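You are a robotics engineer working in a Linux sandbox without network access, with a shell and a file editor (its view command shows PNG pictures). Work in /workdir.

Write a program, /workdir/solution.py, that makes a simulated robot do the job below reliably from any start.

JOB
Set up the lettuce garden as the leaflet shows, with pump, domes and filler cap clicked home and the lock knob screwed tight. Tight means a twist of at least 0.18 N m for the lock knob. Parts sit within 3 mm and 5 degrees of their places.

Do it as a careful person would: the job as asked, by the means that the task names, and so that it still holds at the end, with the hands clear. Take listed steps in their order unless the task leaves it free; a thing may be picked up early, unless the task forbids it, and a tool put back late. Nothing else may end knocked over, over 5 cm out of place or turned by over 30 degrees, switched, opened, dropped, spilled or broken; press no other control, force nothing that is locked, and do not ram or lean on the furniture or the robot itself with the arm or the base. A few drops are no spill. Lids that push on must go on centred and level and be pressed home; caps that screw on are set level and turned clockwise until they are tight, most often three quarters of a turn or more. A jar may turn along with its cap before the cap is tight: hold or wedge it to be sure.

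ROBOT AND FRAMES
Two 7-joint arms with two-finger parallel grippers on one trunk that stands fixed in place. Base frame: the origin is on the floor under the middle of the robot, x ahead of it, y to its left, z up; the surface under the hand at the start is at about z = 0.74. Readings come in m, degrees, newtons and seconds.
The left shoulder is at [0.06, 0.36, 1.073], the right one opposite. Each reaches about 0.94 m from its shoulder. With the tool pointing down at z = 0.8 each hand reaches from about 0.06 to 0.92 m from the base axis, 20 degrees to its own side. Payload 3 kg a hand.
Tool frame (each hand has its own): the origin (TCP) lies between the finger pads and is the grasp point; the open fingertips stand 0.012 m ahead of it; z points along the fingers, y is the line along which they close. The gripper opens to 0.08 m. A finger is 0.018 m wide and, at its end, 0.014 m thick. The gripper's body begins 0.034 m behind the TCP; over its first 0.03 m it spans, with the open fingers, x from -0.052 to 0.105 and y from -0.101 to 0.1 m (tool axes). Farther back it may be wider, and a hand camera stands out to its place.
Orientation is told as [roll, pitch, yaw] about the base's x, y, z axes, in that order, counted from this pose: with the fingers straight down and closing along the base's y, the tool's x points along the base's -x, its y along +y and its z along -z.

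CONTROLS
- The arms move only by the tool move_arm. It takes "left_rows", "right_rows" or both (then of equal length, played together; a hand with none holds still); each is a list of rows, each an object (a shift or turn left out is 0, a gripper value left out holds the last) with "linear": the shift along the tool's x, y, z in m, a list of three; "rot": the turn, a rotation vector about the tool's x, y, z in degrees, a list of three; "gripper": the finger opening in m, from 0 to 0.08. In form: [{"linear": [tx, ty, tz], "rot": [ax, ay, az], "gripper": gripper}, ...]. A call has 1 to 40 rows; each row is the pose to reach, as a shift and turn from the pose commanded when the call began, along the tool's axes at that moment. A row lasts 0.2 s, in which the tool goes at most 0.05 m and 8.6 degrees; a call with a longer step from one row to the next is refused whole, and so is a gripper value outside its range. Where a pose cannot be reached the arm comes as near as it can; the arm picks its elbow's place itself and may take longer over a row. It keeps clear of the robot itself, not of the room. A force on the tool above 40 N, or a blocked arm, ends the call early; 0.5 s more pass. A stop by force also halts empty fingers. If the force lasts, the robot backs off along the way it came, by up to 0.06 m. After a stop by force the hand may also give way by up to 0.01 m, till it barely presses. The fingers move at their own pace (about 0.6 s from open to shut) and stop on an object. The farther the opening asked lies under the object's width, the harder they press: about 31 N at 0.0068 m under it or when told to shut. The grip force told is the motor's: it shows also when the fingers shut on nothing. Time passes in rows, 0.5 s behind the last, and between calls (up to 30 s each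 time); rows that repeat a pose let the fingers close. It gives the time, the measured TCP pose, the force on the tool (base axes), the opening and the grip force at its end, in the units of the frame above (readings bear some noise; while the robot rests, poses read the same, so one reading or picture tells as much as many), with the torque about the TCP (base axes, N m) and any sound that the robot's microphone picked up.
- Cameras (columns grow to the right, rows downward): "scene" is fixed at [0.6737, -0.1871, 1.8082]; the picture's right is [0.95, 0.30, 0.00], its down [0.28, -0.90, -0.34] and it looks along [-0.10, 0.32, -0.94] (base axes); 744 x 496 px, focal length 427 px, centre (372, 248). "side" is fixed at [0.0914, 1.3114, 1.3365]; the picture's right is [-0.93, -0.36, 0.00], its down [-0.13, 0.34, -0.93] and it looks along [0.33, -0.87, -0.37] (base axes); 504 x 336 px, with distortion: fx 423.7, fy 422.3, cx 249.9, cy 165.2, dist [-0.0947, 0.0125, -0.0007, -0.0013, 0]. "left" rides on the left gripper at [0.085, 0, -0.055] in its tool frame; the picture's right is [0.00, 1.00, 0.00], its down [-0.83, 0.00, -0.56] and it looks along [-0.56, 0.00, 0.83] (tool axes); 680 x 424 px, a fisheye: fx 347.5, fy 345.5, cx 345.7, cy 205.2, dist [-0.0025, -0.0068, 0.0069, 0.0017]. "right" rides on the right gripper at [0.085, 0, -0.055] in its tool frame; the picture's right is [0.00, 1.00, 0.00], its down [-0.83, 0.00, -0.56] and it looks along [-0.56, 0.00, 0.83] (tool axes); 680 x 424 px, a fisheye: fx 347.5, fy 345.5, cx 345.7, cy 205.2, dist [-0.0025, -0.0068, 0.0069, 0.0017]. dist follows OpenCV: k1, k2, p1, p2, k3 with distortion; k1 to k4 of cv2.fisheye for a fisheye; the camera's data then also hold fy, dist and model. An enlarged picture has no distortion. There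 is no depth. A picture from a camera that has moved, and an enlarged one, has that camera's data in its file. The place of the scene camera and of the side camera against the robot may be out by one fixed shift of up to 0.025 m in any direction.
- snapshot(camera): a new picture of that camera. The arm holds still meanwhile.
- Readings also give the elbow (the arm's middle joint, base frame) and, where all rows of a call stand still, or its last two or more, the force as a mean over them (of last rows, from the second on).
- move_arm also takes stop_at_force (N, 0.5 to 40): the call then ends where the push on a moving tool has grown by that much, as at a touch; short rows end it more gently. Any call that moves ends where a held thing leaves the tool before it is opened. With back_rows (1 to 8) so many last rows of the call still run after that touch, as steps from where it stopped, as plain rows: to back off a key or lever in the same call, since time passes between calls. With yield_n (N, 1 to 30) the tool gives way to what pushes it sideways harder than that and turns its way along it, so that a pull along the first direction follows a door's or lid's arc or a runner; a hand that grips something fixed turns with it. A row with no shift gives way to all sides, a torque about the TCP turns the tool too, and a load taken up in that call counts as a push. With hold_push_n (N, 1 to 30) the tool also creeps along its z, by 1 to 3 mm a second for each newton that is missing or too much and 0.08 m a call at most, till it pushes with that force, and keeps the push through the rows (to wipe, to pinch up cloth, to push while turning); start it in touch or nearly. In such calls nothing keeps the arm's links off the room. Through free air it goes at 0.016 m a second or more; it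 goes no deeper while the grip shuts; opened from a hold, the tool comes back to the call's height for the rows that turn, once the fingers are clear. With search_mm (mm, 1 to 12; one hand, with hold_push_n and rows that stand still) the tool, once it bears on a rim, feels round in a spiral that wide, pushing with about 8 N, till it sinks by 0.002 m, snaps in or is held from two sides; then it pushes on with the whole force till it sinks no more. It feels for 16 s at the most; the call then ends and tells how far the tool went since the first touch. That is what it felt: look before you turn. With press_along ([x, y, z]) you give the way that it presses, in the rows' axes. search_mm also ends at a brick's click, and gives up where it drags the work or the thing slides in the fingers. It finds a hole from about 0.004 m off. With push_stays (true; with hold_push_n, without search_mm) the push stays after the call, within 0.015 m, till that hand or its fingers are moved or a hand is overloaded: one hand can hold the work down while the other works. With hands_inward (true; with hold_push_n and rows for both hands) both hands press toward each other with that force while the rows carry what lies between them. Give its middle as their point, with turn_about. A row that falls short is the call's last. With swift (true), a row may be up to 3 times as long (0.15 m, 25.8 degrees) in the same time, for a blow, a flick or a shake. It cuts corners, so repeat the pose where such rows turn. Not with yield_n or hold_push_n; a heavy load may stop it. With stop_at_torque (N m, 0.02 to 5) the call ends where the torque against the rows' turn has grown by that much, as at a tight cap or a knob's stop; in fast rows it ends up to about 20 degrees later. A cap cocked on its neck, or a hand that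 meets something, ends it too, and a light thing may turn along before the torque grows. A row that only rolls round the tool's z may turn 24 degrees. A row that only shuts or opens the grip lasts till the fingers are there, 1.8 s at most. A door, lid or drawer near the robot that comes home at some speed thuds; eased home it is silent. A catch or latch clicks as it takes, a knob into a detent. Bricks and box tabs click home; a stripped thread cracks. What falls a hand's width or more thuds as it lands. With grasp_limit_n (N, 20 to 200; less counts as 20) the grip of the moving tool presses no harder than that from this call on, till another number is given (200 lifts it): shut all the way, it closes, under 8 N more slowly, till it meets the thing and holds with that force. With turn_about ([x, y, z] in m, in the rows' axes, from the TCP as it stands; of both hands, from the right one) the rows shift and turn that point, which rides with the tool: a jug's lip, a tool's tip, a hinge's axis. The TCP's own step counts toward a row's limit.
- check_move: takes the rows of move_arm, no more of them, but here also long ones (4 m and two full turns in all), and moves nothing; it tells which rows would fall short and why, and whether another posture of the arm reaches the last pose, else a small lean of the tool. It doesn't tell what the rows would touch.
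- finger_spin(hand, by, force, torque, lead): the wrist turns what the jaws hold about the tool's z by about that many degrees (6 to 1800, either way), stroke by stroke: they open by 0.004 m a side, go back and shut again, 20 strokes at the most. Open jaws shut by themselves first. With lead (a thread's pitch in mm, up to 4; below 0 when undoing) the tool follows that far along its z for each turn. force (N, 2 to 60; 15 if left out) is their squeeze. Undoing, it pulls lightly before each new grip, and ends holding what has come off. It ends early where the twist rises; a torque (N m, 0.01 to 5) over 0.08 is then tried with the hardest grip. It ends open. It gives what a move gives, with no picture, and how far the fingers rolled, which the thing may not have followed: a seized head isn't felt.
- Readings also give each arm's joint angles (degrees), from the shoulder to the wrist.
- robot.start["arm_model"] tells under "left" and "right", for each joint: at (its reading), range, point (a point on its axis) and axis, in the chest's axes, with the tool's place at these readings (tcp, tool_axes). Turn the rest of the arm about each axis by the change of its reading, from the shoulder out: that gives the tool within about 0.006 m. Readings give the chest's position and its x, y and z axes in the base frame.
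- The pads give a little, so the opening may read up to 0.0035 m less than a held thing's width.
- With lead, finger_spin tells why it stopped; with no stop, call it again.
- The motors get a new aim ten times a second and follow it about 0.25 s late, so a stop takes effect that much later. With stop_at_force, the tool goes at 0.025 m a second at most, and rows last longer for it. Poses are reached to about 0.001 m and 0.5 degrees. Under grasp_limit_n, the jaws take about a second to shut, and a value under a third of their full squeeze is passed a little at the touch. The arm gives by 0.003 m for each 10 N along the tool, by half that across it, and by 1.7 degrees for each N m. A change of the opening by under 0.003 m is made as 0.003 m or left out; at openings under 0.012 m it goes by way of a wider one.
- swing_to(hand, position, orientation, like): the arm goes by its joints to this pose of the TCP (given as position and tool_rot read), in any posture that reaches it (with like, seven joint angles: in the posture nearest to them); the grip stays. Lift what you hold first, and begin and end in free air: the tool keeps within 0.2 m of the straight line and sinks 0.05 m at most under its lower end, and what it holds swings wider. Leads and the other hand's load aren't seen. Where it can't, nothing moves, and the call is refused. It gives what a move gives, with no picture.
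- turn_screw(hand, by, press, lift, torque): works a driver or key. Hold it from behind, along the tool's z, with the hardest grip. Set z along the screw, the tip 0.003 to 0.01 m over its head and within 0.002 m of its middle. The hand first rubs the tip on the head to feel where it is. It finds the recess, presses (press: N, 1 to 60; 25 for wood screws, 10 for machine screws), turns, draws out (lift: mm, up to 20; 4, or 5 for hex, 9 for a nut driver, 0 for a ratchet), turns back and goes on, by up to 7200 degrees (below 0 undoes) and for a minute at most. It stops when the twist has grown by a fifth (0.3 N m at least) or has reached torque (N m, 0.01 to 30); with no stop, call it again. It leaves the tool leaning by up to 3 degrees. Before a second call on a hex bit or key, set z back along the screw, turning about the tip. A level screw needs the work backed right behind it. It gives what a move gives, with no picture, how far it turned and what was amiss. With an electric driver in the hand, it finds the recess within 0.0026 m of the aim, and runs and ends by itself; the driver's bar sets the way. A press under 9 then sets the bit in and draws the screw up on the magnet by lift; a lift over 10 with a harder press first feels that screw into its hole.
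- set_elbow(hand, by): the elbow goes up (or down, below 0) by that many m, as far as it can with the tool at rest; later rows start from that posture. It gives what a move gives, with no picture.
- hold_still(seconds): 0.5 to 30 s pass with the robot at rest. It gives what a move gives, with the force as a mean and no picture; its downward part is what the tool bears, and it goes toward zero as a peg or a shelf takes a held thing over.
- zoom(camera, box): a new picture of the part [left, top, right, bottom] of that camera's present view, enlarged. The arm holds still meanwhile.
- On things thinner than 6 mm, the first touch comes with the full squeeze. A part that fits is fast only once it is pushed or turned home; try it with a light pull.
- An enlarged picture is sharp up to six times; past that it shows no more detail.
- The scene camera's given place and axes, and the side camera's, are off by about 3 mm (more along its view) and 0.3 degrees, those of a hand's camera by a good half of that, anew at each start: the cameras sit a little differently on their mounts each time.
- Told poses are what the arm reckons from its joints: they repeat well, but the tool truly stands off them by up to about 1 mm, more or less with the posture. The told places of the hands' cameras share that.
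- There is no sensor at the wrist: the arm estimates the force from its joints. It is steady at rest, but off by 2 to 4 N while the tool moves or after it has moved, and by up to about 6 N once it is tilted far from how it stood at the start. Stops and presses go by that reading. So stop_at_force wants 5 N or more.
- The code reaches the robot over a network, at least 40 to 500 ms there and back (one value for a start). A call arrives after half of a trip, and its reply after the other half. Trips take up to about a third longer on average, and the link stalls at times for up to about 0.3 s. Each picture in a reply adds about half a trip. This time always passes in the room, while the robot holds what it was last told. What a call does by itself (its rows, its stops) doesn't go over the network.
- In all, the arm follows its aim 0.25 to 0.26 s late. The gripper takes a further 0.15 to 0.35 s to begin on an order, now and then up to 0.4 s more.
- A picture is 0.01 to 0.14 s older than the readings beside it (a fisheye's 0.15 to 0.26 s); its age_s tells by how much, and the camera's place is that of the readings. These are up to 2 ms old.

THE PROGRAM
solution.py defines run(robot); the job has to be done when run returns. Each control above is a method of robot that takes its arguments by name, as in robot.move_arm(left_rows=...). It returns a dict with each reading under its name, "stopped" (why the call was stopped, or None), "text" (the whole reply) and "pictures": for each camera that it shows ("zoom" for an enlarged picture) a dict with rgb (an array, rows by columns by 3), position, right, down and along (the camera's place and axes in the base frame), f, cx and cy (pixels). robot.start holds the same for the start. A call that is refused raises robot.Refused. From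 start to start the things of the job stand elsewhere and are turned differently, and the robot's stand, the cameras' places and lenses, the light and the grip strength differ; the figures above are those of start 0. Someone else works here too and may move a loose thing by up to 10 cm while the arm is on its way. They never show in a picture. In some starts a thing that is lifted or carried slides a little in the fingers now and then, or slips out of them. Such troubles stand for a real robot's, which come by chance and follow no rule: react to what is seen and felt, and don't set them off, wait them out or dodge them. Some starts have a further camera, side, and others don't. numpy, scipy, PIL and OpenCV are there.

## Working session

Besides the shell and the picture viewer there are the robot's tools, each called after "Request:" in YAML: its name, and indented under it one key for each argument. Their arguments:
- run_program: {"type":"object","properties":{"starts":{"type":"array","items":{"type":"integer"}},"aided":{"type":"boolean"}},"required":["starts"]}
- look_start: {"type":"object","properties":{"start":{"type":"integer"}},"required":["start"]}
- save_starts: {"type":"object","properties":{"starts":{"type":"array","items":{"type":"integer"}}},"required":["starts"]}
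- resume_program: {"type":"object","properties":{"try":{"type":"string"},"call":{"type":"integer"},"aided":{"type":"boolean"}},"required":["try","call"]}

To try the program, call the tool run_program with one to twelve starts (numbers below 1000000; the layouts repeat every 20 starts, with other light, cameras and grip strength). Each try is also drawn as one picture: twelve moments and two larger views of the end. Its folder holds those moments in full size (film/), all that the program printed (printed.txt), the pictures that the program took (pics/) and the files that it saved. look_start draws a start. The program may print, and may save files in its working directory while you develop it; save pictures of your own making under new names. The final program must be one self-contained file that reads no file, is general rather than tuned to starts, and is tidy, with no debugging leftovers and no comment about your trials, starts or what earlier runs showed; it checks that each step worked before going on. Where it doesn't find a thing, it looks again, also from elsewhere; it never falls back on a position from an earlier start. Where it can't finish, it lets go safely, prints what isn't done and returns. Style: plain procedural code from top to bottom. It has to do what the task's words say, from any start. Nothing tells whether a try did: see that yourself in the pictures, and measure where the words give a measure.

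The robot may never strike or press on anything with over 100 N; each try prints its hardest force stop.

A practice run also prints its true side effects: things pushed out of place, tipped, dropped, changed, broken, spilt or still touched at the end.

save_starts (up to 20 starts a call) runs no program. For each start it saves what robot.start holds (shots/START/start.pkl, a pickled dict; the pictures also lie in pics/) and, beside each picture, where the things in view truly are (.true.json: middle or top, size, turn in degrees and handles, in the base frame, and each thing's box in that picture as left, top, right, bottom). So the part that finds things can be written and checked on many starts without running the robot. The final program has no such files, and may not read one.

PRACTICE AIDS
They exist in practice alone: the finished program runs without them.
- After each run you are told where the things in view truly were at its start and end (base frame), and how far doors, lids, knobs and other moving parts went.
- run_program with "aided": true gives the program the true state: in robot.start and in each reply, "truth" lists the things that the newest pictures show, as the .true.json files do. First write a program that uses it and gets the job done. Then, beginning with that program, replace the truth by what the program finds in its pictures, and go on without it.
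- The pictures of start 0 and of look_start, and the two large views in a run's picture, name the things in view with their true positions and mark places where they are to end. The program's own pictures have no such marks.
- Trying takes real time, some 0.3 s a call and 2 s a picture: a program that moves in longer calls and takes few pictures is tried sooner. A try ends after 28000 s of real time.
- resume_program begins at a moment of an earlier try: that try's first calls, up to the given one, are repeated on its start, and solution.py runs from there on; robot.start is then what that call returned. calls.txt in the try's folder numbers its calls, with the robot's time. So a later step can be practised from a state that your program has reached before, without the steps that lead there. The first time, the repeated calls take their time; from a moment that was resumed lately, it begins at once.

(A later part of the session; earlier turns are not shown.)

```bash
cd /workdir; cat src/d_arm.py src/e_find.py
```

```text
# ---------------------------------------------------------------- arms

CAMERA = frame([0.085, 0, -0.055], spin([0, -34.2, 0]) @ spin([0, 0, 90]))
WRIST_MIDDLE = {"left": -45.0, "right": 45.0}
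WRIST_PLAY = 148.0
ARM_SPAN = 0.703
ARM_LINKS = np.array([0.3266, 0.3928])
WRIST_OFFSET = 0.088
WRIST = np.array([0, 0, -0.207])


def command(name, **arguments):
    try:
        state.reading = getattr(state.robot, name)(**arguments)
    except state.robot.Refused as refusal:
        raise Trouble(f"the robot refused a call: {refusal}") from None
    state.heard += " ".join(text for text in state.reading["text"].splitlines() if text.startswith("heard"))
    return state.reading


def tool(hand):
    return frame(state.reading[hand + "_position"], euler(*state.reading[hand + "_tool_rot"]) @ TOOL_DOWN)


def opening(hand):
    return state.reading[hand + "_grip_width"]


def borne(hand):
    """The downward force on the tool."""
    return -state.reading[hand + "_wrist_force"][2]


def pointing_down(position, yaw, pitch=0.0):
    return frame(position, euler(0, pitch, yaw) @ TOOL_DOWN)


def shoulder(hand):
    start = state.robot.start
    return np.array(start["chest position"]) + start["arm_model"][hand]["point"][0]


def bearing(hand, position):
    return heading(position - shoulder(hand))


def wrist_angles(hand, pose):
    """Roll, pitch and yaw of a tool pose, with the yaw unwound into the wrist's range."""
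    angles = Rotation.from_matrix(pose[:3, :3] @ TOOL_DOWN).as_euler("xyz", degrees=True)
    middle = bearing(hand, pose[:3, 3]) + WRIST_MIDDLE[hand]
    angles[2] = middle + wrapped(angles[2] - middle)
    return angles


def overreach(hand, pose):
    """How far the wrist would lie beyond the arm's comfortable span."""
    wrist = carry(pose, WRIST) - shoulder(hand)
    axial = wrist @ pose[:3, 2]
    return np.hypot(axial, norm(wrist - axial * pose[:3, 2]) - WRIST_OFFSET) - ARM_SPAN


def reachable(hand, pose):
    twist = wrist_angles(hand, pose)[2] - bearing(hand, pose[:3, 3]) - WRIST_MIDDLE[hand]
    return overreach(hand, pose) <= 0 and abs(twist) <= WRIST_PLAY


def within_reach(hand, pose):
    """The pose, drawn toward the shoulder as far as is needed to reach it."""
    inward = unit((shoulder(hand) - pose[:3, 3]) * [1, 1, 0])
    while overreach(hand, pose) > 0:
        pose = frame(pose[:3, 3] + inward * 0.004, pose[:3, :3])
    return pose


def row(start, pose):
    step = inv(start) @ pose
    return {"linear": step[:3, 3].tolist(), "rot": Rotation.from_matrix(step[:3, :3]).as_rotvec(degrees=True).tolist()}


def course(hand, start, goal, pace):
    """Poses on the straight way between two poses, eased at both ends, with the wrist turning the way it can go."""
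    here, there = wrist_angles(hand, start), wrist_angles(hand, goal)
    shift, turn = goal[:3, 3] - start[:3, 3], there - here
    count = int(np.ceil(max(norm(shift) / pace, norm(turn) / 7.5, 1)))
    weights = np.r_[0.4, np.ones(count), 0.4] if count > 1 else np.ones(1)
    return [frame(start[:3, 3] + shift * share, euler(*(here + turn * share)) @ TOOL_DOWN)
            for share in np.cumsum(weights) / weights.sum()]


def move(hand, goal, pace=0.04, gripper=None, **options):
    """A straight move, pace metres to a row. Tells why it was stopped, or None."""
    for _ in range(4):
        start = tool(hand)
        poses = course(hand, start, goal, pace)
        poses, rest = (poses, []) if len(poses) <= 24 else (poses[:22], poses[22:])
        rows = [row(start, pose) for pose in poses]
        if gripper is not None:
            rows[0]["gripper"] = gripper
        stopped = command("move_arm", **{hand + "_rows": rows}, **options)["stopped"]
        if stopped or not rest:
            return stopped


def arm_angles(hand, pose):
    """With the elbow straight up: the arm's bearing and the slopes of its two links, in radians."""
    wrist = carry(pose, WRIST) - shoulder(hand)
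    out, up = norm(wrist[:2]) - WRIST_OFFSET, wrist[2]
    span = min(np.hypot(out, up), ARM_SPAN)
    bends = np.arccos((ARM_LINKS ** 2 + span ** 2 - ARM_LINKS[::-1] ** 2) / (2 * ARM_LINKS * span))
    return np.r_[np.arctan2(wrist[1], wrist[0]), np.arctan2(up, out) + bends * [1, -1]]


def arc(hand, start, goal):
    """Poses on the way that a swing takes."""
    ends = [np.r_[arm_angles(hand, pose), wrist_angles(hand, pose)] for pose in (start, goal)]
    for ahead, *slopes, roll, pitch, yaw in np.linspace(*ends, 20):
        out, up = ARM_LINKS @ np.cos(slopes) + WRIST_OFFSET, ARM_LINKS @ np.sin(slopes)
        wrist = shoulder(hand) + [out * np.cos(ahead), out * np.sin(ahead), up]
        yield frame(wrist, euler(roll, pitch, yaw) @ TOOL_DOWN) @ frame(-WRIST)


def swing(hand, goal):
    """Goes by the joints, so that the elbow stays upright and clear of what stands beside the robot."""
    ahead, upper, fore = np.degrees(arm_angles(hand, goal))
    roll, pitch, yaw = wrist_angles(hand, goal)
    side = np.sign(WRIST_MIDDLE[hand])
    like = np.array([side * ahead, 75.4 - upper, 0, 26.7 + upper - fore, 0, 77.9 + fore, side * (ahead - yaw)])
    try:
        return command("swing_to", hand=hand, position=goal[:3, 3].tolist(), like=like.tolist(),
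                       orientation=np.array([roll, pitch, wrapped(yaw)]).tolist())["stopped"]
    except Trouble as refusal:
        note("swing", refusal)
        return move(hand, goal)


def set_fingers(hand, width, **options):
    return command("move_arm", **{hand + "_rows": [{"gripper": width}]}, **options)


def look(hand, points, margin):
    """An enlarged picture from the hand's camera that shows the points and a margin round them."""
    command("hold_still", seconds=0.5)
    lens = state.robot.start["pictures"][hand]
    height, width = lens["rgb"].shape[:2]
    seen = carry(inv(tool(hand) @ CAMERA), np.atleast_2d(points))
    off_axis = np.arctan2(norm(seen[:, :2], axis=1), seen[:, 2])[:, None]
    pixels = [lens["cx"], lens["cy"]] + unit(seen[:, :2]) * off_axis * lens["f"]
    spread = np.arctan(margin / norm(seen, axis=1))[:, None] * lens["f"]
    low, high = (pixels - spread).min(0), (pixels + spread).max(0)
    half = np.clip((high - low).max() / 2, 45, height / 2)
    centre = np.clip((low + high) / 2, half, [width - half, height - half])
    box = [int(edge) for edge in np.r_[centre - half, centre + half]]
    picture = state.robot.zoom(camera=hand, box=box)["pictures"]["zoom"]
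    axes = Rotation.from_matrix(np.array([picture["right"], picture["down"], picture["along"]]).T).as_matrix()
    pose = frame(tool(hand)[:3, 3], axes @ CAMERA[:3, :3].T)
    state.pictures += 1
    return NS(number=state.pictures, tool=pose, camera=pose @ state.mount.get(hand, CAMERA), opening=opening(hand),
              aim=np.atleast_2d(points).mean(0), radius=margin, rgb=picture["rgb"], f=picture["f"],
              centre=np.array([picture["cx"], picture["cy"]]))


def viewpoint(hand, point, distance, yaw, pitch=0.0):
    """The tool pose from which the camera sees a point clear of the fingers."""
    turn = euler(0, pitch, yaw) @ TOOL_DOWN
    sight = turn @ np.array([-0.4, 0, 0.917])
    return within_reach(hand, frame(point - sight * distance - turn @ CAMERA[:3, 3], turn))


# ---------------------------------------------------------------- finding

def ring(radius, z):
    return [(radius * np.cos(a), radius * np.sin(a), z) for a in np.arange(8) * np.pi / 4]


def looks(colours, radius, top, period=0, middle=(0, 0), foot=0, witnesses=0, crisp=0.45):
    """How a standing part looks, in mm and degrees.

    colours tells where which colours show. period is the turn after which the outline repeats (0 if it is round)
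    and foot how much of it a holder may hide. witnesses is how many views have to agree on a part that has no
    colour of its own, and crisp the least quality of a true fit from close by.
    """
    return NS(colours=colours, radius=radius, top=top, period=period, middle=np.array([*middle, 0]) * MM, foot=foot,
              witnesses=witnesses, crisp=crisp)


LOOKS = {
    "base": looks({"pale": ring(40, 85)}, 120, 85, period=180, crisp=0.38),
    "deck": looks({"green": ring(20, 0)}, 115, 20, period=180),
    "hood": looks({"green": ring(6, 27)}, 110, 27, period=180, middle=(0, -74.2)),
    "post": looks({"any": [(0, 0, 100)]}, 20, 231, period=90, foot=32, witnesses=2),
    "cap": looks({"orange": ring(4, 24) + ring(11, 10)}, 15, 24),
    "gauge": looks({"blue": ring(3, 82)}, 10, 84, foot=28),
    "knob": looks({"green": ring(9, 26)}, 15, 26, crisp=0.42),
    "pump": looks({"dark": ring(9, 36)}, 22, 48, period=180),
    "basket": looks({"dark": ring(15, 52)}, 19, 55, foot=12),
    "plug": looks({"brown": ring(9, 55), "leafy": ring(3, 70)}, 12, 70, foot=12, crisp=0.38),
    "dome": looks({"clear": ring(9, 28)}, 18, 36, crisp=0.38),
}
COUNTS = {"basket": 4, "plug": 4, "dome": 4}
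FLOORS = {"base": TABLE, "deck": TRAY + 6 * MM}
LARGE = ("base", "deck", "hood")
TELLTALES = {
    "base": [block(14.1, 14.1, 80, 85, *SOCKET), *rectangle(11.3, 11.3, 85, *SOCKET)],
    "deck": [block(30, 50, -6, 0, drawn=False), bore(6.12, -6, 0, *GAUGE_HOLE), bore(10.8, -6, 0, *CAP_HOLE)],
    "hood": [block(16.2, 16.2, 14, 19), *rectangle(6.1, 6.1, 19)],
}


def ramp(values, none, full):
    return np.clip((values - none) / (full - none), 0, 1).astype(np.float32)


def colour_map(view, colour):
    """How well each pixel matches a colour, from 0 to 1, whatever the light."""
    tones = np.log(cv2.GaussianBlur(view.rgb.astype(np.float32), (0, 0), 1.5) + 10)
    red, green, blue = np.moveaxis(tones, 2, 0)

    def around(channel):
        small = cv2.resize(channel, None, fx=0.125, fy=0.125, interpolation=cv2.INTER_AREA)
        span = 2 * int(min(4.5 * pixels_per_mm(view, view.camera[:3, 3] * [1, 1, 0] + UP * TRAY), 20)) + 1
        return cv2.resize(median_filter(small, span), channel.shape[::-1])

    return {
        "green": lambda: ramp(green - np.maximum(red, blue), 0.08, 0.2),
        "leafy": lambda: ramp(green - blue, 0.15, 0.35) * ramp(green - red, -0.12, -0.02),
        "orange": lambda: ramp(red - green, 0.2, 0.35) * ramp(red - blue, 0.6, 0.85),
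        "blue": lambda: ramp(blue - red, 0.2, 0.4) * ramp(green - red, 0.05, 0.2),
        "brown": lambda: ramp(red - blue, 0.05, 0.25) * ramp(np.percentile(red, 75) - red, 0.1, 0.4),
        "dark": lambda: ramp(np.percentile(blue, 85) - tones.max(2), 0.15, 0.5),
        "pale": lambda: ramp(red - blue, 0.45, 0.3) * ramp((red + blue) / 2 - green, 0.08, 0.04)
                        * ramp(green - np.maximum(red, blue), 0.15, 0.08) * ramp(green, 4.0, 4.4),
        "clear": lambda: ramp(green - red - around(green - red), 0.02, 0.08) * ramp(green - np.maximum(red, blue), 0.2, 0.1),
        "any": lambda: np.ones_like(red),
    }[colour]().astype(np.float16)


def colour_share(view, kind, middles):
    """How well the part's colours show if it stands with its middle at these points, from 0 to 1."""
    def shows(colour, points):
        pixels = project(view, points)
        inside = in_picture(view, pixels)
        columns, rows = (pixels.T * inside).round().astype(int)
        return cached(view, colour_map, colour)[rows, columns].astype(float) * inside

    shares = [sum(shows(colour, middles + mark) for mark in np.array(marks) * MM) / len(marks)
              for colour, marks in LOOKS[kind].colours.items()]
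    return np.minimum(shares[0], 3 * shares[-1])


def sketch(shape, spacing):
    """The shape without the printed lines that a search this coarse cannot tell apart."""
    return [piece for piece in shape if spacing < 1.6 * MM or not getattr(piece, "printed", False)]


def home_in(view, shape, pose, spacing, axes, pivot, turn, others=()):
    """Searches ever more finely round a pose: along the first two axes, and turned about the third."""
    grid = np.array([a * axes[0] + b * axes[1] for a in range(-3, 4) for b in range(-3, 4)])
    while spacing > 0.5 * MM:
        step = max(1.5 * spacing / MM, 7 / pixels_per_mm(view, pivot))
        points, ways = visible_outline(view, sketch(shape, spacing), pose, step, others)
        turned = [frame(pivot, spin(axes[2] * turn * k)) @ frame(-pivot) @ pose for k in (range(-2, 3) if turn else [0])]
        scores = np.array([support(view, points, ways, each, grid * spacing, spacing) for each in turned])
        which, where = np.unravel_index((scores - 0.002 * norm(grid, axis=1)).argmax(), scores.shape)
        pose, pivot = frame(grid[where] * spacing) @ turned[which], pivot + grid[where] * spacing
        spacing, turn = spacing / 2, turn / 2
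    return pose


def middle_of(kind, pose):
    return carry(pose, LOOKS[kind].middle)


def half_turned(kind, pose):
    return pose @ upright(2 * LOOKS[kind].middle, 180)


def holder(kind, pose):
    return [([block(13, 13, 0, LOOKS[kind].foot)], pose)] if LOOKS[kind].foot else []


def sighting(view, kind, pose, spacing, others=()):
    """Pins down a standing part near a pose, and rates how sure that is and how much of it shows."""
    part, shape, foot = LOOKS[kind], SHAPES[kind], holder(kind, pose)
    turn = np.degrees(spacing / MM / part.radius) if part.period else 0
    pose = home_in(view, shape, pose, spacing, np.eye(3), middle_of(kind, pose), turn, [*others, *foot])
    found = fit([view], shape, pose, [2, 2, 0.3, 0.01, 0.01, 2 if part.period else 0.01], [*others, *foot], FINE)
    colour = colour_share(view, kind, middle_of(kind, found.pose)[None])[0]
    whole, _ = visible_outline(view, shape, pose, part.radius / 8, foot)
    shown = carry(pose, whole)
    shown = in_picture(view, project(view, shown)) & unhidden(view, shown, [(s, p, 0) for s, p in others])
    return NS(pose=found.pose, quality=found.quality, score=found.quality * min(1, 0.2 + colour),
              shown=shown.sum() / (len(shown) + 1))


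def scan(view, kind, spots, spacing):
    """How well a view bears out a standing part with its middle at each of the spots, and at which yaw."""
    part, shape = LOOKS[kind], sketch(SHAPES[kind], spacing)
    shares, scores, yaws = colour_share(view, kind, spots), np.zeros(len(spots)), np.zeros(len(spots))
    tiles = np.floor(spots[:, :2] / 0.07) @ [1, 100] * (kind not in LARGE)
    for tile in np.unique(tiles[shares > 0.4]):
        members = np.flatnonzero((tiles == tile) & (shares > 0.4))
        middle = spots[members].mean(0)
        for turns, yaw in enumerate(np.arange(0, max(part.period, 1), 5 if kind in LARGE else 22.5)):
            pose = upright(middle, yaw) @ frame(-part.middle)
            if turns == 0 or kind not in LARGE:
                seen_from = upright([*view.camera[:2, 3], middle[2]]) if kind in LARGE else pose
                points, ways = visible_outline(view, shape, seen_from, 1.5 * spacing / MM)
            rated = support(view, points, ways, pose, spots[members] - middle, spacing) * (1 + shares[members])
            yaws[members[rated > scores[members]]] = yaw
            scores[members] = np.maximum(scores[members], rated)
    return scores, yaws


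def hunt(views, kind, floor, known):
    """Yields the likeliest poses of a part that stands at a height, clear of the known things. All views vote."""
    part = LOOKS[kind]
    spacing = np.clip(part.radius / 6, 2, 7) * MM
    bounds = np.array([view.aim[:2] + side * min(1.2 * view.radius, 0.26) for view in views for side in (-1, 1)])
    lines = map(np.arange, bounds.min(0), bounds.max(0), [spacing] * 2)
    spots = np.stack(np.meshgrid(*lines, floor), axis=-1, dtype=np.float32)[:, :, 0]
    votes, voters, top, yaws, witness = np.zeros((5, *spots.shape[:2]), np.float32)
    for index, view in enumerate(views):
        seen = norm(spots - view.aim, axis=-1) < 1.6 * view.radius
        seen[seen] = in_picture(view, project(view, spots[seen] + UP * min(part.top, 100) * MM), 15)
        scores, turns = np.zeros((2, *seen.shape), np.float32)
        scores[seen], turns[seen] = scan(view, kind, spots[seen], spacing)
        votes, voters = votes + maximum_filter(scores, 3) * seen, voters + seen
        yaws[scores > top], witness[scores > top], top = turns[scores > top], index, np.maximum(scores, top)
    votes = votes / np.maximum(voters + 0.3, part.witnesses) + 0.1 * top
    if part.witnesses:
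        votes -= 0.9 * median_filter(votes, 11)
    for thing in known:
        votes[covers(thing, spots)] = 0
    while votes.max() > 0.1:
        peak = np.unravel_index(votes.argmax(), votes.shape)
        pose = upright(spots[peak], yaws[peak]) @ frame(-part.middle)
        yield sighting(views[int(witness[peak])], kind, pose, spacing).pose
        votes[norm(spots - spots[peak], axis=-1) < min(1.5 * part.radius, 40) * MM] = 0


def covers(thing, points, margin=0.0):
    """Whether points lie within a thing's outline as seen from above."""
    inside = (carry(inv(thing.pose), points) - LOOKS[thing.kind].middle)[..., :2] / MM
    half = {"base": (105, 60), "deck": (101, 56), "hood": (100, 45)}.get(thing.kind)
    if half:
        return (abs(inside) < np.add(half, margin)).all(-1)
    return norm(inside, axis=-1) < LOOKS[thing.kind].radius + margin


def neighbours(things, point, radius=0.1):
    return [(SHAPES[thing.kind], thing.pose) for thing in things if covers(thing, point, radius / MM)]


def rating(views, kind, pose, known):
    """A part at a pose, scored by all views that show the place; proof tells how well its telltale features show."""
    middle = middle_of(kind, pose) + UP * min(LOOKS[kind].top, 100) * MM
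    views = [view for view in views if in_picture(view, project(view, middle), 15)]
    checks = [sighting(view, kind, pose, 1.5 * MM, neighbours(known, middle)) for view in views]
    weights = np.array([check.shown for check in checks]) ** 3
    proof = sum(weight * fit([view], TELLTALES[kind], check.pose, [0.1] * 3 + [0.01] * 3, reaches=(1,)).quality
                for view, check, weight in zip(views, checks, weights) if kind in TELLTALES)
    score = weights @ [check.score for check in checks] / max(weights.sum() + 0.1, LOOKS[kind].witnesses)
    if checks:
        pose = max(checks, key=lambda check: check.score * check.shown).pose
    return NS(kind=kind, pose=pose, host=None, seat=None, sure=True, doubts=0, score=score, proof=proof)


def stocktake(views, kind, floor, count, known, bar):
    """Up to count standing parts of a kind, clear of the known things, that the views agree on."""
    rated, found = [], []
    for pose in islice(hunt(views, kind, floor, known), 6 if kind in LARGE else 40 if LOOKS[kind].witnesses else 20):
        poses = [pose, half_turned(kind, pose)] if kind in TELLTALES else [pose]
        rated.append(max((rating(views, kind, each, known) for each in poses), key=lambda each: each.proof))
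        if sum(each.score > 0.6 for each in rated[:-1]) >= count:
            break
    for thing in sorted(rated, key=lambda each: -each.score):
        taken = any(covers(other, middle_of(kind, thing.pose), 5) for other in known + found)
        if len(found) < count and thing.score > bar + 0.06 * LOOKS[kind].witnesses and not taken:
            found.append(thing)
    return found
```

```bash
cd /workdir; cat src/f_plan.py src/g_look.py; cat dev/rep.py; cat dev/mk.sh
```

```text
# ---------------------------------------------------------------- planning

def handling(grip, width, entry, push, squeeze=30, yaws=range(0, 360, 15), symmetry=15, leans=(0, 12, -12, 24, -24),
             short=0.0, slack=4.0, clicks=False, peek=None):
    """How a part is handled, in mm, newtons and degrees.

    grip is where the fingers take it and width how wide it is there. entry is how far it travels from the rim of
    its place to its seat, short how much of that it slides by itself because the fingers cannot follow, and
    slack how much higher than its seat it may seem to be when it is home.
    A part that hides its place is first held aside: peek is the place's x and y in the tool's axes and the height.
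    """
    return NS(grip=np.array(grip) * MM, width=width * MM, entry=entry * MM, push=push, squeeze=squeeze, yaws=yaws,
              symmetry=symmetry, leans=leans, short=short * MM, slack=slack * MM, flat=len(yaws) <= 4, clicks=clicks,
              peek=peek)


HANDLING = {
    "pump": handling((0, 0, 50.8), 8, 10, 25, squeeze=60, symmetry=180, leans=(0,), clicks=True),
    "deck": handling((0, 0, 16), 43.5, 6, 8, squeeze=60, yaws=(90, 270), symmetry=360, leans=(0, 10, 20),
                     slack=2, peek=(80, 0, 100)),
    "cap": handling((0, 0, 25), 16, 7, 22, squeeze=50, clicks=True),
    "gauge": handling((0, 0, 74), 14, 55, 6),
    "basket": handling((0, 0, 54.5), 38, 40, 6),
    "plug": handling((0, 0, 60), 22.5, 51, 0, squeeze=20, short=5),
    "dome": handling((0, 0, 24), 36.3, 3, 20, squeeze=25, clicks=True),
    "post": handling((0, 0, 199), 18, 60, 10, squeeze=60, yaws=range(0, 360, 90), symmetry=90, leans=(0, 12, 24, 33)),
    "hood": handling((0, -71.3, 26), 22, 30.5, 8, squeeze=60, yaws=(270, 90), symmetry=360, leans=(0, 10, 20),
                     peek=(65, 40, 55)),
    "knob": handling((0, 0, 24), 29.6, 5.5, 5, leans=(0,)),
}
PARKING = {"left": [0.38, 0.42, 1.13], "right": [0.38, -0.38, 1.13]}
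PASSING_LEANS = (0, 12, 24, 33)
GAPE = 14 * MM
DANGLE = 45 * MM
DECK_TIP = np.array([-4.5, 2.5, 0])
HOOD_SAG = 3.3
KNOB_TRAVEL = 6
KNOB_TWIST = 0.3
ATTEMPTS = 7
HAND_CORNERS = np.array([[x, y, piece.high[2]] for piece in HAND_BODY for x in (piece.low[0], piece.high[0])
                         for y in (piece.low[1], piece.high[1])]) * MM
FOREARM = [box([-50, -120, -65], [250, 120, 300])]


def all_but(*left_out):
    return [thing for thing in state.things if not any(thing is each for each in left_out)]


def obstacles(*left_out):
    return np.vstack([np.empty((0, 3)), *[carry(thing.pose, HULLS[thing.kind]) for thing in all_but(*left_out)]])


def room(shape, pose, points):
    """The distance from a shape to the nearest of the points, in mm."""
    return -depth_in(shape, carry(inv(pose), points) / MM).max(initial=-100)


def clearance(hand, pose, width, points):
    """The room round the fingers, the hand and the forearm at a tool pose, in mm."""
    points = points[norm(points - pose[:3, 3], axis=1) < 0.4]
    wrist = upright(carry(pose, WRIST), bearing(hand, pose[:3, 3]) + 180)
    return min(room(HAND_BODY + fingers(width), pose, points), room(FOREARM, wrist, points),
               (carry(pose, HAND_CORNERS)[:, 2].min() - TRAY - 8 * MM) / MM)


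def grip_pose(kind, pose, yaw, lean):
    return pose @ pointing_down(HANDLING[kind].grip, yaw, lean)


def effort(hand, pose, headroom, width, points):
    """How awkward a tool pose is; infinite if it or the way up from it is out of reach, or if it has no room."""
    if not (reachable(hand, pose) and reachable(hand, raised(pose, headroom))):
        return np.inf
    free = clearance(hand, pose, width, points)
    if free < 1:
        return np.inf
    forward = carry(pose, HAND_CORNERS)[:, 0].max() - pose[0, 3]
    return 100 / min(free, 25) + 40 * forward + 30 * abs(pose[1, 3] - shoulder(hand)[1])


def best_way(thing, start, goal, leans=()):
    """The easiest way for one hand to take a thing from one pose to another, or None."""
    kind, how, points = thing.kind, HANDLING[thing.kind], obstacles(thing)
    easiest = None
    for hand in HANDS:
        for lean in leans or how.leans:
            if easiest and easiest.effort < abs(lean) + 20:
                continue
            ends = []
            for pose, headroom, width in ((start, 0.1, how.width + GAPE), (goal, how.entry + 0.03, how.width + GAPE / 2)):
                poses = {yaw: grip_pose(kind, pose, yaw, lean) for yaw in how.yaws}
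                ends.append([(yaw, effort(hand, at, headroom, width, points), wrist_angles(hand, at)[2])
                             for yaw, at in poses.items()])
            for yaw, taking, first in ends[0]:
                for last_yaw, setting, last in ends[1]:
                    total = taking + setting + abs(lean) + abs(last - first) / 40
                    if (yaw - last_yaw) % how.symmetry == 0 and total < (easiest.effort if easiest else np.inf):
                        easiest = NS(hand=hand, yaw=yaw, lean=lean, turn=last_yaw - yaw, effort=total)
    return easiest


# ---------------------------------------------------------------- getting about and looking round

SURVEY_LANES = {"left": (0.44, 0.17), "right": (-0.33, -0.08)}
SURVEY_ROUNDS = [(0.42, [((0.50, 0.71), 0.22, 0, 14), ((0.68,), 0.34, 0, -10)]),
                 (0.39, [((0.50, 0.75), 0.26, 30, 5)]),
                 (0.34, [((0.46, 0.66), 0.26, -25, 20)])]
SEEKING_VIEWS = [(0, 14), (30, -5), (-30, 5), (70, 20)]
CALIBRATION_VIEWS = [(0.24, 0, 0), (0.30, 0, 25), (0.36, 40, 0), (0.24, 90, 0), (0.24, 150, 0)]


def the(kind):
    return next(thing for thing in state.things if thing.kind == kind)


def in_garden(thing):
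    return thing.kind == "base" or thing.host is not None


def hiding(thing, *left_out):
    return neighbours(all_but(thing, *left_out), middle_of(thing.kind, thing.pose))


def landmark():
    """The part by which the garden is best found."""
    return next(the(kind) for kind in ("hood", "deck", "base") if in_garden(the(kind)))


def relocate(thing, pose):
    """Notes a thing's new pose; a part of the garden takes the whole garden along."""
    if in_garden(thing):
        turn = heading((pose @ inv(thing.pose))[:, 0])
        change = upright(pose[:3, 3] * [1, 1, 0], turn) @ frame(thing.pose[:3, 3] * [-1, -1, 0])
        for part in filter(in_garden, all_but(thing)):
            part.pose = change @ part.pose
    thing.pose, thing.sure = pose, True


def confirm(thing, found):
    """Demands a good fit; a little less so of a thing that has been looked for and found again."""
    if found.quality < LOOKS[thing.kind].crisp * max(1 - 0.12 * thing.doubts, 0.6):
        thing.doubts += 1
        (landmark() if in_garden(thing) else thing).sure = False
        raise Trouble(f"the {thing.kind} is not where it was")


def carrying(hand):
    return state.load if state.load and state.load.hand == hand else None


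def is_held(load):
    return abs(opening(load.hand) - load.opening) < 3 * MM


def go(hand, goal, by=move, **options):
    """A move that has to come to its end, with the load still in its grip."""
    stopped = by(hand, goal, **options)
    if carrying(hand) and not is_held(state.load):
        raise Trouble(f"the {state.load.thing.kind} has slipped")
    if stopped:
        raise Trouble(f"the {hand} arm was stopped: {stopped}")


def travel(hand, goal):
    """Goes up, across at the lowest height that has room for the hand and its load, and down. Empty fingers open."""
    start, load = tool(hand), carrying(hand)
    points = obstacles(state.load and state.load.thing)

    def roomy(pose):
        return (clearance(hand, pose, opening(hand), points) > 22
                and (not load or room(SHAPES[load.thing.kind], pose @ load.hold, points) > 22))

    for height in max(start[2, 3], goal[2, 3]) + np.arange(0, 0.32, 0.02):
        first, last = (within_reach(hand, raised(pose, height - pose[2, 3])) for pose in (start, goal))
        if all(roomy(pose) for pose in [*arc(hand, first, last), *course(hand, first, last, 0.03)]):
            break
    if height > start[2, 3] + 0.002:
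        go(hand, first)
    go(hand, last, by=swing)
    if height > goal[2, 3] + 0.002 or not load and opening(hand) < 0.075:
        go(hand, goal, gripper=None if load else 0.08)


def park(hand):
    if norm(tool(hand)[:3, 3] - PARKING[hand]) > 0.02:
        travel(hand, pointing_down(PARKING[hand], 0))


def glance(hand, point, radius, distance, inward, pitch):
    """A picture of what lies round a point, with the hand turned inward and pitched by so many degrees."""
    park(HANDS[hand == "left"])
    travel(hand, viewpoint(hand, point, distance, inward * np.sign(WRIST_MIDDLE[hand]), pitch))
    return look(hand, point, radius)


def views_of(hand, thing):
    """Pictures of a thing from three sides."""
    hull = carry(thing.pose, HULLS[thing.kind])
    middle, size = (hull.min(0) + hull.max(0)) / 2, norm(np.ptp(hull, axis=0)) / 2
    return [glance(hand, middle, size + 0.005, 0.2 + size, *side) for side in SEEKING_VIEWS[:3]]


def lacking():
    counts = {kind: COUNTS.get(kind, 1) - sum(thing.kind == kind for thing in state.things) for kind in LOOKS}
    return {kind: count for kind, count in counts.items() if count}


def survey():
    """Looks over the whole table, and again from other sides, until every part is found."""
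    views = []
    for bar, sweeps in SURVEY_ROUNDS:
        for hand, (outer, inner) in SURVEY_LANES.items():
            for ahead, radius, inward, pitch in sweeps:
                for spot in [(x, outer, TABLE) for x in ahead] + [(x, inner, TABLE) for x in ahead[::-1]]:
                    views.append(glance(hand, np.array(spot), radius, 0.52, inward, pitch))
        for kind, count in lacking().items():
            state.things += stocktake(views, kind, FLOORS.get(kind, TRAY), count, state.things, bar)
        note("survey", lacking(), " ".join(f"{t.kind}:{t.score:.2f}" for t in state.things))
        if not lacking():
            return
    raise Impasse("not found: " + ", ".join(lacking()))


def seek(thing):
    """Looks for a thing round its last known place. If a loose one is not there, all loose ones are forgotten."""
    kind, middle, views = thing.kind, middle_of(thing.kind, thing.pose), []
    hand = min((each for each in HANDS if not carrying(each)), key=lambda each: norm(shoulder(each) - middle))
    floor = thing.pose[2, 3] if in_garden(thing) else FLOORS.get(kind, TRAY)
    known = [other for other in all_but(thing, state.load and state.load.thing)
             if not (in_garden(thing) and in_garden(other))]
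    size = (LOOKS[kind].radius + LOOKS[kind].top / 2) * MM
    for inward, pitch in SEEKING_VIEWS:
        views.append(glance(hand, np.array([*middle[:2], floor]), 0.11 + size, 0.33 + size, inward, pitch))
        for found in stocktake(views, kind, floor, 1, known, 0.35 if in_garden(thing) else 0.42) if len(views) > 1 else []:
            note("seek", kind, len(views), found.score, (found.pose - thing.pose)[:3, 3] / MM, err(kind, found.pose))
            reversed_garden = in_garden(thing) and kind == "deck" and found.pose[:, 0] @ thing.pose[:, 0] < 0
            return relocate(thing, half_turned(kind, found.pose) if reversed_garden else found.pose)
    if in_garden(thing):
        raise Trouble("the garden was not found")
    state.things = list(filter(in_garden, state.things))


def calibrate(hand):
    """Finds how a hand's camera truly sits, from pictures of the deck taken from several sides."""
    deck = the("deck")
    views = [glance(hand, deck.pose[:3, 3], 0.12, *each) for each in CALIBRATION_VIEWS]
    start = sighting(views[0], "deck", deck.pose, 3 * MM, hiding(deck)).pose
    found = fit(views, SHAPES["deck"], start, [4, 4, 1, 0.3, 0.3, 2], hiding(deck),
                reaches=(6, 4, *WIDE), mount_leeway=[2, 2, 2, 0.2, 0.2, 0.2])
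    note("calibrated", hand, found.quality, (found.mount - CAMERA)[:3, 3] / MM, err("deck", found.pose))
    confirm(deck, found)
    state.mount[hand] = found.mount
    relocate(deck, found.pose)
"""short report of runs: troubles and outliers"""
import sys, re, glob, os
for d in sys.argv[1:]:
    L = open(d + '/log.txt').read().split('\n'); N = [l for l in L if l and not l.startswith('   .')]
    E = [[float(x) for x in m.group(1).split(',')] for l in L for m in [re.search(r'E=\[([^\]]*)\]', l)] if m]
    q = {}
    for l in N:
        w = l.split()
        if len(w) > 5 and w[3] in ('sight', 'again', 'host', 'placed'): q.setdefault((w[3], w[4]), []).append(float(w[5]))
    low = ' '.join(f'{a}.{k}={min(v):.2f}' for (a, k), v in q.items() if min(v) < (0.33 if k == 'knob' or (a, k) == ('placed', 'plug') else 0.47))
    print('==', os.path.basename(d), N[-1][:60], 'Ey %.3f' % min(e[1] for e in E), 'thud' * any('thud' in l for l in L), low)
    for l in N:
        if 'entry dome' not in l and re.search(r'TROUBLE|SLID|STOPPED|REPLACED|search|seek|swing|Error|survey \{\'|press \w+ 30|lying', l) or l.startswith(' '): print("  ", l[:130])
#!/bin/bash
cd /workdir; cat src/[a-z]_*.py dev/hook.py "$@" > solution.py; python -m py_compile solution.py && wc -l solution.py
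```

Request:
run_program:
  starts: [77,82,85,87,88,89]
  aided: true

```text
start 77: the program ran to its end; ended at 239 s after 121 calls; force stops 0; side effects: none; picture: runs/025_start77/film.png
truly, at the start (base frame, m): garden base middle [0.484, 0.002, 0.782], turned -76.0 degrees; grow deck middle [0.612, 0.315, 0.757], turned -90.0 degrees; water gauge middle [0.575, 0.175, 0.785], turned -90.0 degrees; grow basket middle [0.512, 0.387, 0.771], turned -90.0 degrees; seed plug middle [0.453, 0.387, 0.774], turned -90.0 degrees; grow basket middle [0.512, 0.319, 0.771], turned -90.0 degrees; seed plug middle [0.453, 0.319, 0.774], turned -90.0 degrees; grow basket middle [0.512, 0.251, 0.771], turned -90.0 degrees; seed plug middle [0.453, 0.251, 0.774], turned -90.0 degrees; grow basket middle [0.512, 0.183, 0.771], turned -90.0 degrees; seed plug middle [0.453, 0.183, 0.774], turned -90.0 degrees; lamp post middle [0.658, -0.448, 0.859], turned -91.0 degrees; lamp hood middle [0.612, -0.306, 0.757], turned -91.0 degrees; water pump middle [0.64, 0.175, 0.768], turned -90.0 degrees; grow dome middle [0.646, -0.103, 0.758], turned -85.0 degrees; grow dome middle [0.476, -0.292, 0.762], turned -91.0 degrees
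truly, at the end (base frame, m): garden base middle [0.486, 0.001, 0.782], turned -76.0 degrees; grow deck middle [0.474, -0.003, 0.832], turned -76.0 degrees; water gauge middle [0.575, 0.175, 0.785], turned -90.0 degrees; grow basket middle [0.512, 0.387, 0.771], turned -90.0 degrees; seed plug middle [0.453, 0.387, 0.774], turned -90.0 degrees; grow basket middle [0.512, 0.319, 0.771], turned -90.0 degrees; seed plug middle [0.453, 0.319, 0.774], turned -90.0 degrees; grow basket middle [0.512, 0.251, 0.771], turned -90.0 degrees; seed plug middle [0.453, 0.251, 0.774], turned -90.0 degrees; grow basket middle [0.512, 0.183, 0.771], turned -90.0 degrees; seed plug middle [0.453, 0.183, 0.774], turned -90.0 degrees; lamp post middle [0.658, -0.448, 0.859], turned -91.0 degrees; lamp hood middle [0.612, -0.306, 0.757], turned -91.0 degrees; water pump middle [0.64, 0.175, 0.768], turned -90.0 degrees; grow dome middle [0.646, -0.103, 0.758], turned -85.0 degrees; grow dome middle [0.476, -0.292, 0.762], turned -91.0 degrees
The lettuce garden is set up.

start 82: the program ran to its end; ended at 211 s after 121 calls; force stops 0; side effects: none; picture: runs/025_start82/film.png
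truly, at the start (base frame, m): garden base middle [0.48, -0.009, 0.782], turned -3.0 degrees; grow deck middle [0.612, 0.265, 0.757], turned -90.0 degrees; water gauge middle [0.575, 0.125, 0.785], turned -90.0 degrees; grow basket middle [0.512, 0.337, 0.771], turned -90.0 degrees; seed plug middle [0.453, 0.337, 0.774], turned -90.0 degrees; grow basket middle [0.512, 0.269, 0.771], turned -90.0 degrees; seed plug middle [0.453, 0.269, 0.774], turned -90.0 degrees; grow basket middle [0.512, 0.201, 0.771], turned -90.0 degrees; seed plug middle [0.453, 0.201, 0.774], turned -90.0 degrees; grow basket middle [0.512, 0.133, 0.771], turned -90.0 degrees; seed plug middle [0.453, 0.133, 0.774], turned -90.0 degrees; lamp post middle [0.653, -0.432, 0.859], turned -81.0 degrees; lamp hood middle [0.585, -0.299, 0.757], turned -81.0 degrees; water pump middle [0.64, 0.125, 0.768], turned -90.0 degrees; grow dome middle [0.411, -0.133, 0.758], turned 44.0 degrees; grow dome middle [0.449, -0.308, 0.762], turned -81.0 degrees
truly, at the end (base frame, m): garden base middle [0.481, -0.008, 0.782], turned -3.0 degrees; grow deck middle [0.481, -0.021, 0.832], turned -3.0 degrees; water gauge middle [0.575, 0.125, 0.785], turned -90.0 degrees; grow basket middle [0.512, 0.337, 0.771], turned -90.0 degrees; seed plug middle [0.453, 0.337, 0.774], turned -90.0 degrees; grow basket middle [0.512, 0.269, 0.771], turned -90.0 degrees; seed plug middle [0.453, 0.269, 0.774], turned -90.0 degrees; grow basket middle [0.512, 0.201, 0.771], turned -90.0 degrees; seed plug middle [0.453, 0.201, 0.774], turned -90.0 degrees; grow basket middle [0.512, 0.133, 0.771], turned -90.0 degrees; seed plug middle [0.453, 0.133, 0.774], turned -90.0 degrees; lamp post middle [0.653, -0.432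, 0.859], turned -81.0 degrees; lamp hood middle [0.585, -0.299, 0.757], turned -81.0 degrees; water pump middle [0.64, 0.125, 0.768], turned -90.0 degrees; grow dome middle [0.411, -0.133, 0.758], turned 44.0 degrees; grow dome middle [0.449, -0.308, 0.762], turned -81.0 degrees
The lettuce garden is set up.

start 85: the program ran to its end; ended at 498 s after 270 calls; force stops 0; side effects: none; picture: runs/025_start85/film.png
truly, at the start (base frame, m): garden base middle [0.541, 0.055, 0.782], turned -90.0 degrees; grow deck middle [0.562, 0.365, 0.757], turned -90.0 degrees; water gauge middle [0.525, 0.225, 0.785], turned -90.0 degrees; grow basket middle [0.462, 0.437, 0.771], turned -90.0 degrees; seed plug middle [0.403, 0.437, 0.774], turned -90.0 degrees; grow basket middle [0.462, 0.369, 0.771], turned -90.0 degrees; seed plug middle [0.403, 0.369, 0.774], turned -90.0 degrees; grow basket middle [0.462, 0.301, 0.771], turned -90.0 degrees; seed plug middle [0.403, 0.301, 0.774], turned -90.0 degrees; grow basket middle [0.462, 0.233, 0.771], turned -90.0 degrees; seed plug middle [0.403, 0.233, 0.774], turned -90.0 degrees; lamp post middle [0.597, -0.379, 0.859], turned -90.0 degrees; lamp hood middle [0.55, -0.237, 0.757], turned -90.0 degrees; water pump middle [0.59, 0.225, 0.768], turned -90.0 degrees; grow dome middle [0.411, -0.036, 0.758], turned -13.0 degrees; grow dome middle [0.414, -0.225, 0.762], turned -90.0 degrees
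truly, at the end (base frame, m): garden base middle [0.542, 0.053, 0.782], turned -90.0 degrees; grow deck middle [0.529, 0.053, 0.832], turned -90.0 degrees; water gauge middle [0.525, 0.225, 0.785], turned -90.0 degrees; grow basket middle [0.462, 0.437, 0.771], turned -90.0 degrees; seed plug middle [0.403, 0.437, 0.774], turned -90.0 degrees; grow basket middle [0.462, 0.369, 0.771], turned -90.0 degrees; seed plug middle [0.403, 0.369, 0.774], turned -90.0 degrees; grow basket middle [0.462, 0.301, 0.771], turned -90.0 degrees; seed plug middle [0.403, 0.301, 0.774], turned -90.0 degrees; grow basket middle [0.462, 0.233, 0.771], turned -90.0 degrees; seed plug middle [0.403, 0.233, 0.774], turned -90.0 degrees; lamp post middle [0.597, -0.379, 0.859], turned -90.0 degrees; lamp hood middle [0.55, -0.237, 0.757], turned -90.0 degrees; water pump middle [0.59, 0.225, 0.768], turned -90.0 degrees; grow dome middle [0.411, -0.036, 0.758], turned -13.0 degrees; grow dome middle [0.414, -0.225, 0.762], turned -90.0 degrees
At the deck: the deck caught on the rim.
At the deck: the deck caught on the rim.
At the deck: the deck did not come to rest on its seat.
The lettuce garden is set up.

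start 87: the program ran to its end; ended at 209 s after 121 calls; force stops 0; side effects: none; picture: runs/025_start87/film.png
truly, at the start (base frame, m): garden base middle [0.636, -0.069, 0.782], turned -86.0 degrees; grow deck middle [0.712, 0.254, 0.757], turned -92.0 degrees; water gauge middle [0.67, 0.115, 0.785], turned -92.0 degrees; grow basket middle [0.614, 0.329, 0.771], turned -92.0 degrees; seed plug middle [0.555, 0.331, 0.774], turned -92.0 degrees; grow basket middle [0.612, 0.261, 0.771], turned -92.0 degrees; seed plug middle [0.553, 0.263, 0.774], turned -92.0 degrees; grow basket middle [0.61, 0.193, 0.771], turned -92.0 degrees; seed plug middle [0.551, 0.195, 0.774], turned -92.0 degrees; grow basket middle [0.607, 0.125, 0.771], turned -92.0 degrees; seed plug middle [0.549, 0.127, 0.774], turned -92.0 degrees; lamp post middle [0.745, -0.455, 0.859], turned -90.0 degrees; lamp hood middle [0.699, -0.313, 0.757], turned -90.0 degrees; water pump middle [0.735, 0.113, 0.768], turned -92.0 degrees; grow dome middle [0.501, -0.27, 0.758], turned 105.0 degrees; grow dome middle [0.562, -0.301, 0.762], turned -90.0 degrees
truly, at the end (base frame, m): garden base middle [0.637, -0.069, 0.782], turned -87.0 degrees; grow deck middle [0.623, -0.071, 0.832], turned -87.0 degrees; water gauge middle [0.67, 0.115, 0.785], turned -92.0 degrees; grow basket middle [0.614, 0.329, 0.771], turned -92.0 degrees; seed plug middle [0.555, 0.331, 0.774], turned -92.0 degrees; grow basket middle [0.612, 0.261, 0.771], turned -92.0 degrees; seed plug middle [0.553, 0.263, 0.774], turned -92.0 degrees; grow basket middle [0.61, 0.193, 0.771], turned -92.0 degrees; seed plug middle [0.551, 0.195, 0.774], turned -92.0 degrees; grow basket middle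 [0.607, 0.125, 0.771], turned -92.0 degrees; seed plug middle [0.549, 0.127, 0.774], turned -92.0 degrees; lamp post middle [0.745, -0.455, 0.859], turned -90.0 degrees; lamp hood middle [0.699, -0.313, 0.757], turned -90.0 degrees; water pump middle [0.735, 0.113, 0.768], turned -92.0 degrees; grow dome middle [0.501, -0.27, 0.758], turned 105.0 degrees; grow dome middle [0.562, -0.301, 0.762], turned -90.0 degrees
The lettuce garden is set up.

start 88: the program ran to its end; ended at 216 s after 121 calls; force stops 0; side effects: none; picture: runs/025_start88/film.png
truly, at the start (base frame, m): garden base middle [0.589, 0.05, 0.782], turned 86.0 degrees; grow deck middle [0.671, 0.353, 0.757], turned -90.0 degrees; water gauge middle [0.634, 0.213, 0.785], turned -90.0 degrees; grow basket middle [0.57, 0.424, 0.771], turned -90.0 degrees; seed plug middle [0.511, 0.424, 0.774], turned -90.0 degrees; grow basket middle [0.571, 0.356, 0.771], turned -90.0 degrees; seed plug middle [0.512, 0.356, 0.774], turned -90.0 degrees; grow basket middle [0.571, 0.288, 0.771], turned -90.0 degrees; seed plug middle [0.512, 0.288, 0.774], turned -90.0 degrees; grow basket middle [0.571, 0.22, 0.771], turned -90.0 degrees; seed plug middle [0.512, 0.22, 0.774], turned -90.0 degrees; lamp post middle [0.741, -0.365, 0.859], turned -82.0 degrees; lamp hood middle [0.674, -0.231, 0.757], turned -82.0 degrees; water pump middle [0.699, 0.213, 0.768], turned -90.0 degrees; grow dome middle [0.528, -0.174, 0.762], turned -82.0 degrees; grow dome middle [0.538, -0.24, 0.762], turned -82.0 degrees
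truly, at the end (base frame, m): garden base middle [0.588, 0.05, 0.782], turned 86.0 degrees; grow deck middle [0.601, 0.05, 0.832], turned 86.0 degrees; water gauge middle [0.634, 0.213, 0.785], turned -90.0 degrees; grow basket middle [0.57, 0.424, 0.771], turned -90.0 degrees; seed plug middle [0.511, 0.424, 0.774], turned -90.0 degrees; grow basket middle [0.571, 0.356, 0.771], turned -90.0 degrees; seed plug middle [0.512, 0.356, 0.774], turned -90.0 degrees; grow basket middle [0.571, 0.288, 0.771], turned -90.0 degrees; seed plug middle [0.512, 0.288, 0.774], turned -90.0 degrees; grow basket middle [0.571, 0.22, 0.771], turned -90.0 degrees; seed plug middle [0.512, 0.22, 0.774], turned -90.0 degrees; lamp post middle [0.741, -0.365, 0.859], turned -82.0 degrees; lamp hood middle [0.674, -0.231, 0.757], turned -82.0 degrees; water pump middle [0.699, 0.213, 0.768], turned -90.0 degrees; grow dome middle [0.528, -0.174, 0.762], turned -82.0 degrees; grow dome middle [0.538, -0.24, 0.762], turned -82.0 degrees
The lettuce garden is set up.

start 89: the program ran to its end; ended at 239 s after 121 calls; force stops 0; side effects: none; picture: runs/025_start89/film.png
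truly, at the start (base frame, m): garden base middle [0.517, 0.092, 0.782], turned 150.0 degrees; grow deck middle [0.616, 0.408, 0.757], turned -92.0 degrees; water gauge middle [0.575, 0.269, 0.785], turned -92.0 degrees; grow basket middle [0.518, 0.483, 0.771], turned -92.0 degrees; seed plug middle [0.459, 0.485, 0.774], turned -92.0 degrees; grow basket middle [0.516, 0.415, 0.771], turned -92.0 degrees; seed plug middle [0.457, 0.417, 0.774], turned -92.0 degrees; grow basket middle [0.514, 0.347, 0.771], turned -92.0 degrees; seed plug middle [0.455, 0.349, 0.774], turned -92.0 degrees; grow basket middle [0.512, 0.279, 0.771], turned -92.0 degrees; seed plug middle [0.453, 0.281, 0.774], turned -92.0 degrees; lamp post middle [0.669, -0.315, 0.859], turned -94.0 degrees; lamp hood middle [0.633, -0.17, 0.757], turned -94.0 degrees; water pump middle [0.64, 0.267, 0.768], turned -92.0 degrees; grow dome middle [0.523, -0.073, 0.762], turned -49.0 degrees; grow dome middle [0.497, -0.148, 0.762], turned -94.0 degrees
truly, at the end (base frame, m): garden base middle [0.517, 0.092, 0.782], turned 150.0 degrees; grow deck middle [0.523, 0.104, 0.832], turned 150.0 degrees; water gauge middle [0.575, 0.269, 0.785], turned -92.0 degrees; grow basket middle [0.518, 0.483, 0.771], turned -92.0 degrees; seed plug middle [0.459, 0.485, 0.774], turned -92.0 degrees; grow basket middle [0.516, 0.415, 0.771], turned -92.0 degrees; seed plug middle [0.457, 0.417, 0.774], turned -92.0 degrees; grow basket middle [0.514, 0.347, 0.771], turned -92.0 degrees; seed plug middle [0.455, 0.349, 0.774], turned -92.0 degrees; grow basket middle [0.512, 0.279, 0.771], turned -92.0 degrees; seed plug middle [0.453, 0.281, 0.774], turned -92.0 degrees; lamp post middle [0.669, -0.315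, 0.859], turned -94.0 degrees; lamp hood middle [0.633, -0.17, 0.757], turned -94.0 degrees; water pump middle [0.64, 0.267, 0.768], turned -92.0 degrees; grow dome middle [0.523, -0.073, 0.762], turned -49.0 degrees; grow dome middle [0.497, -0.148, 0.762], turned -94.0 degrees
The lettuce garden is set up.
```

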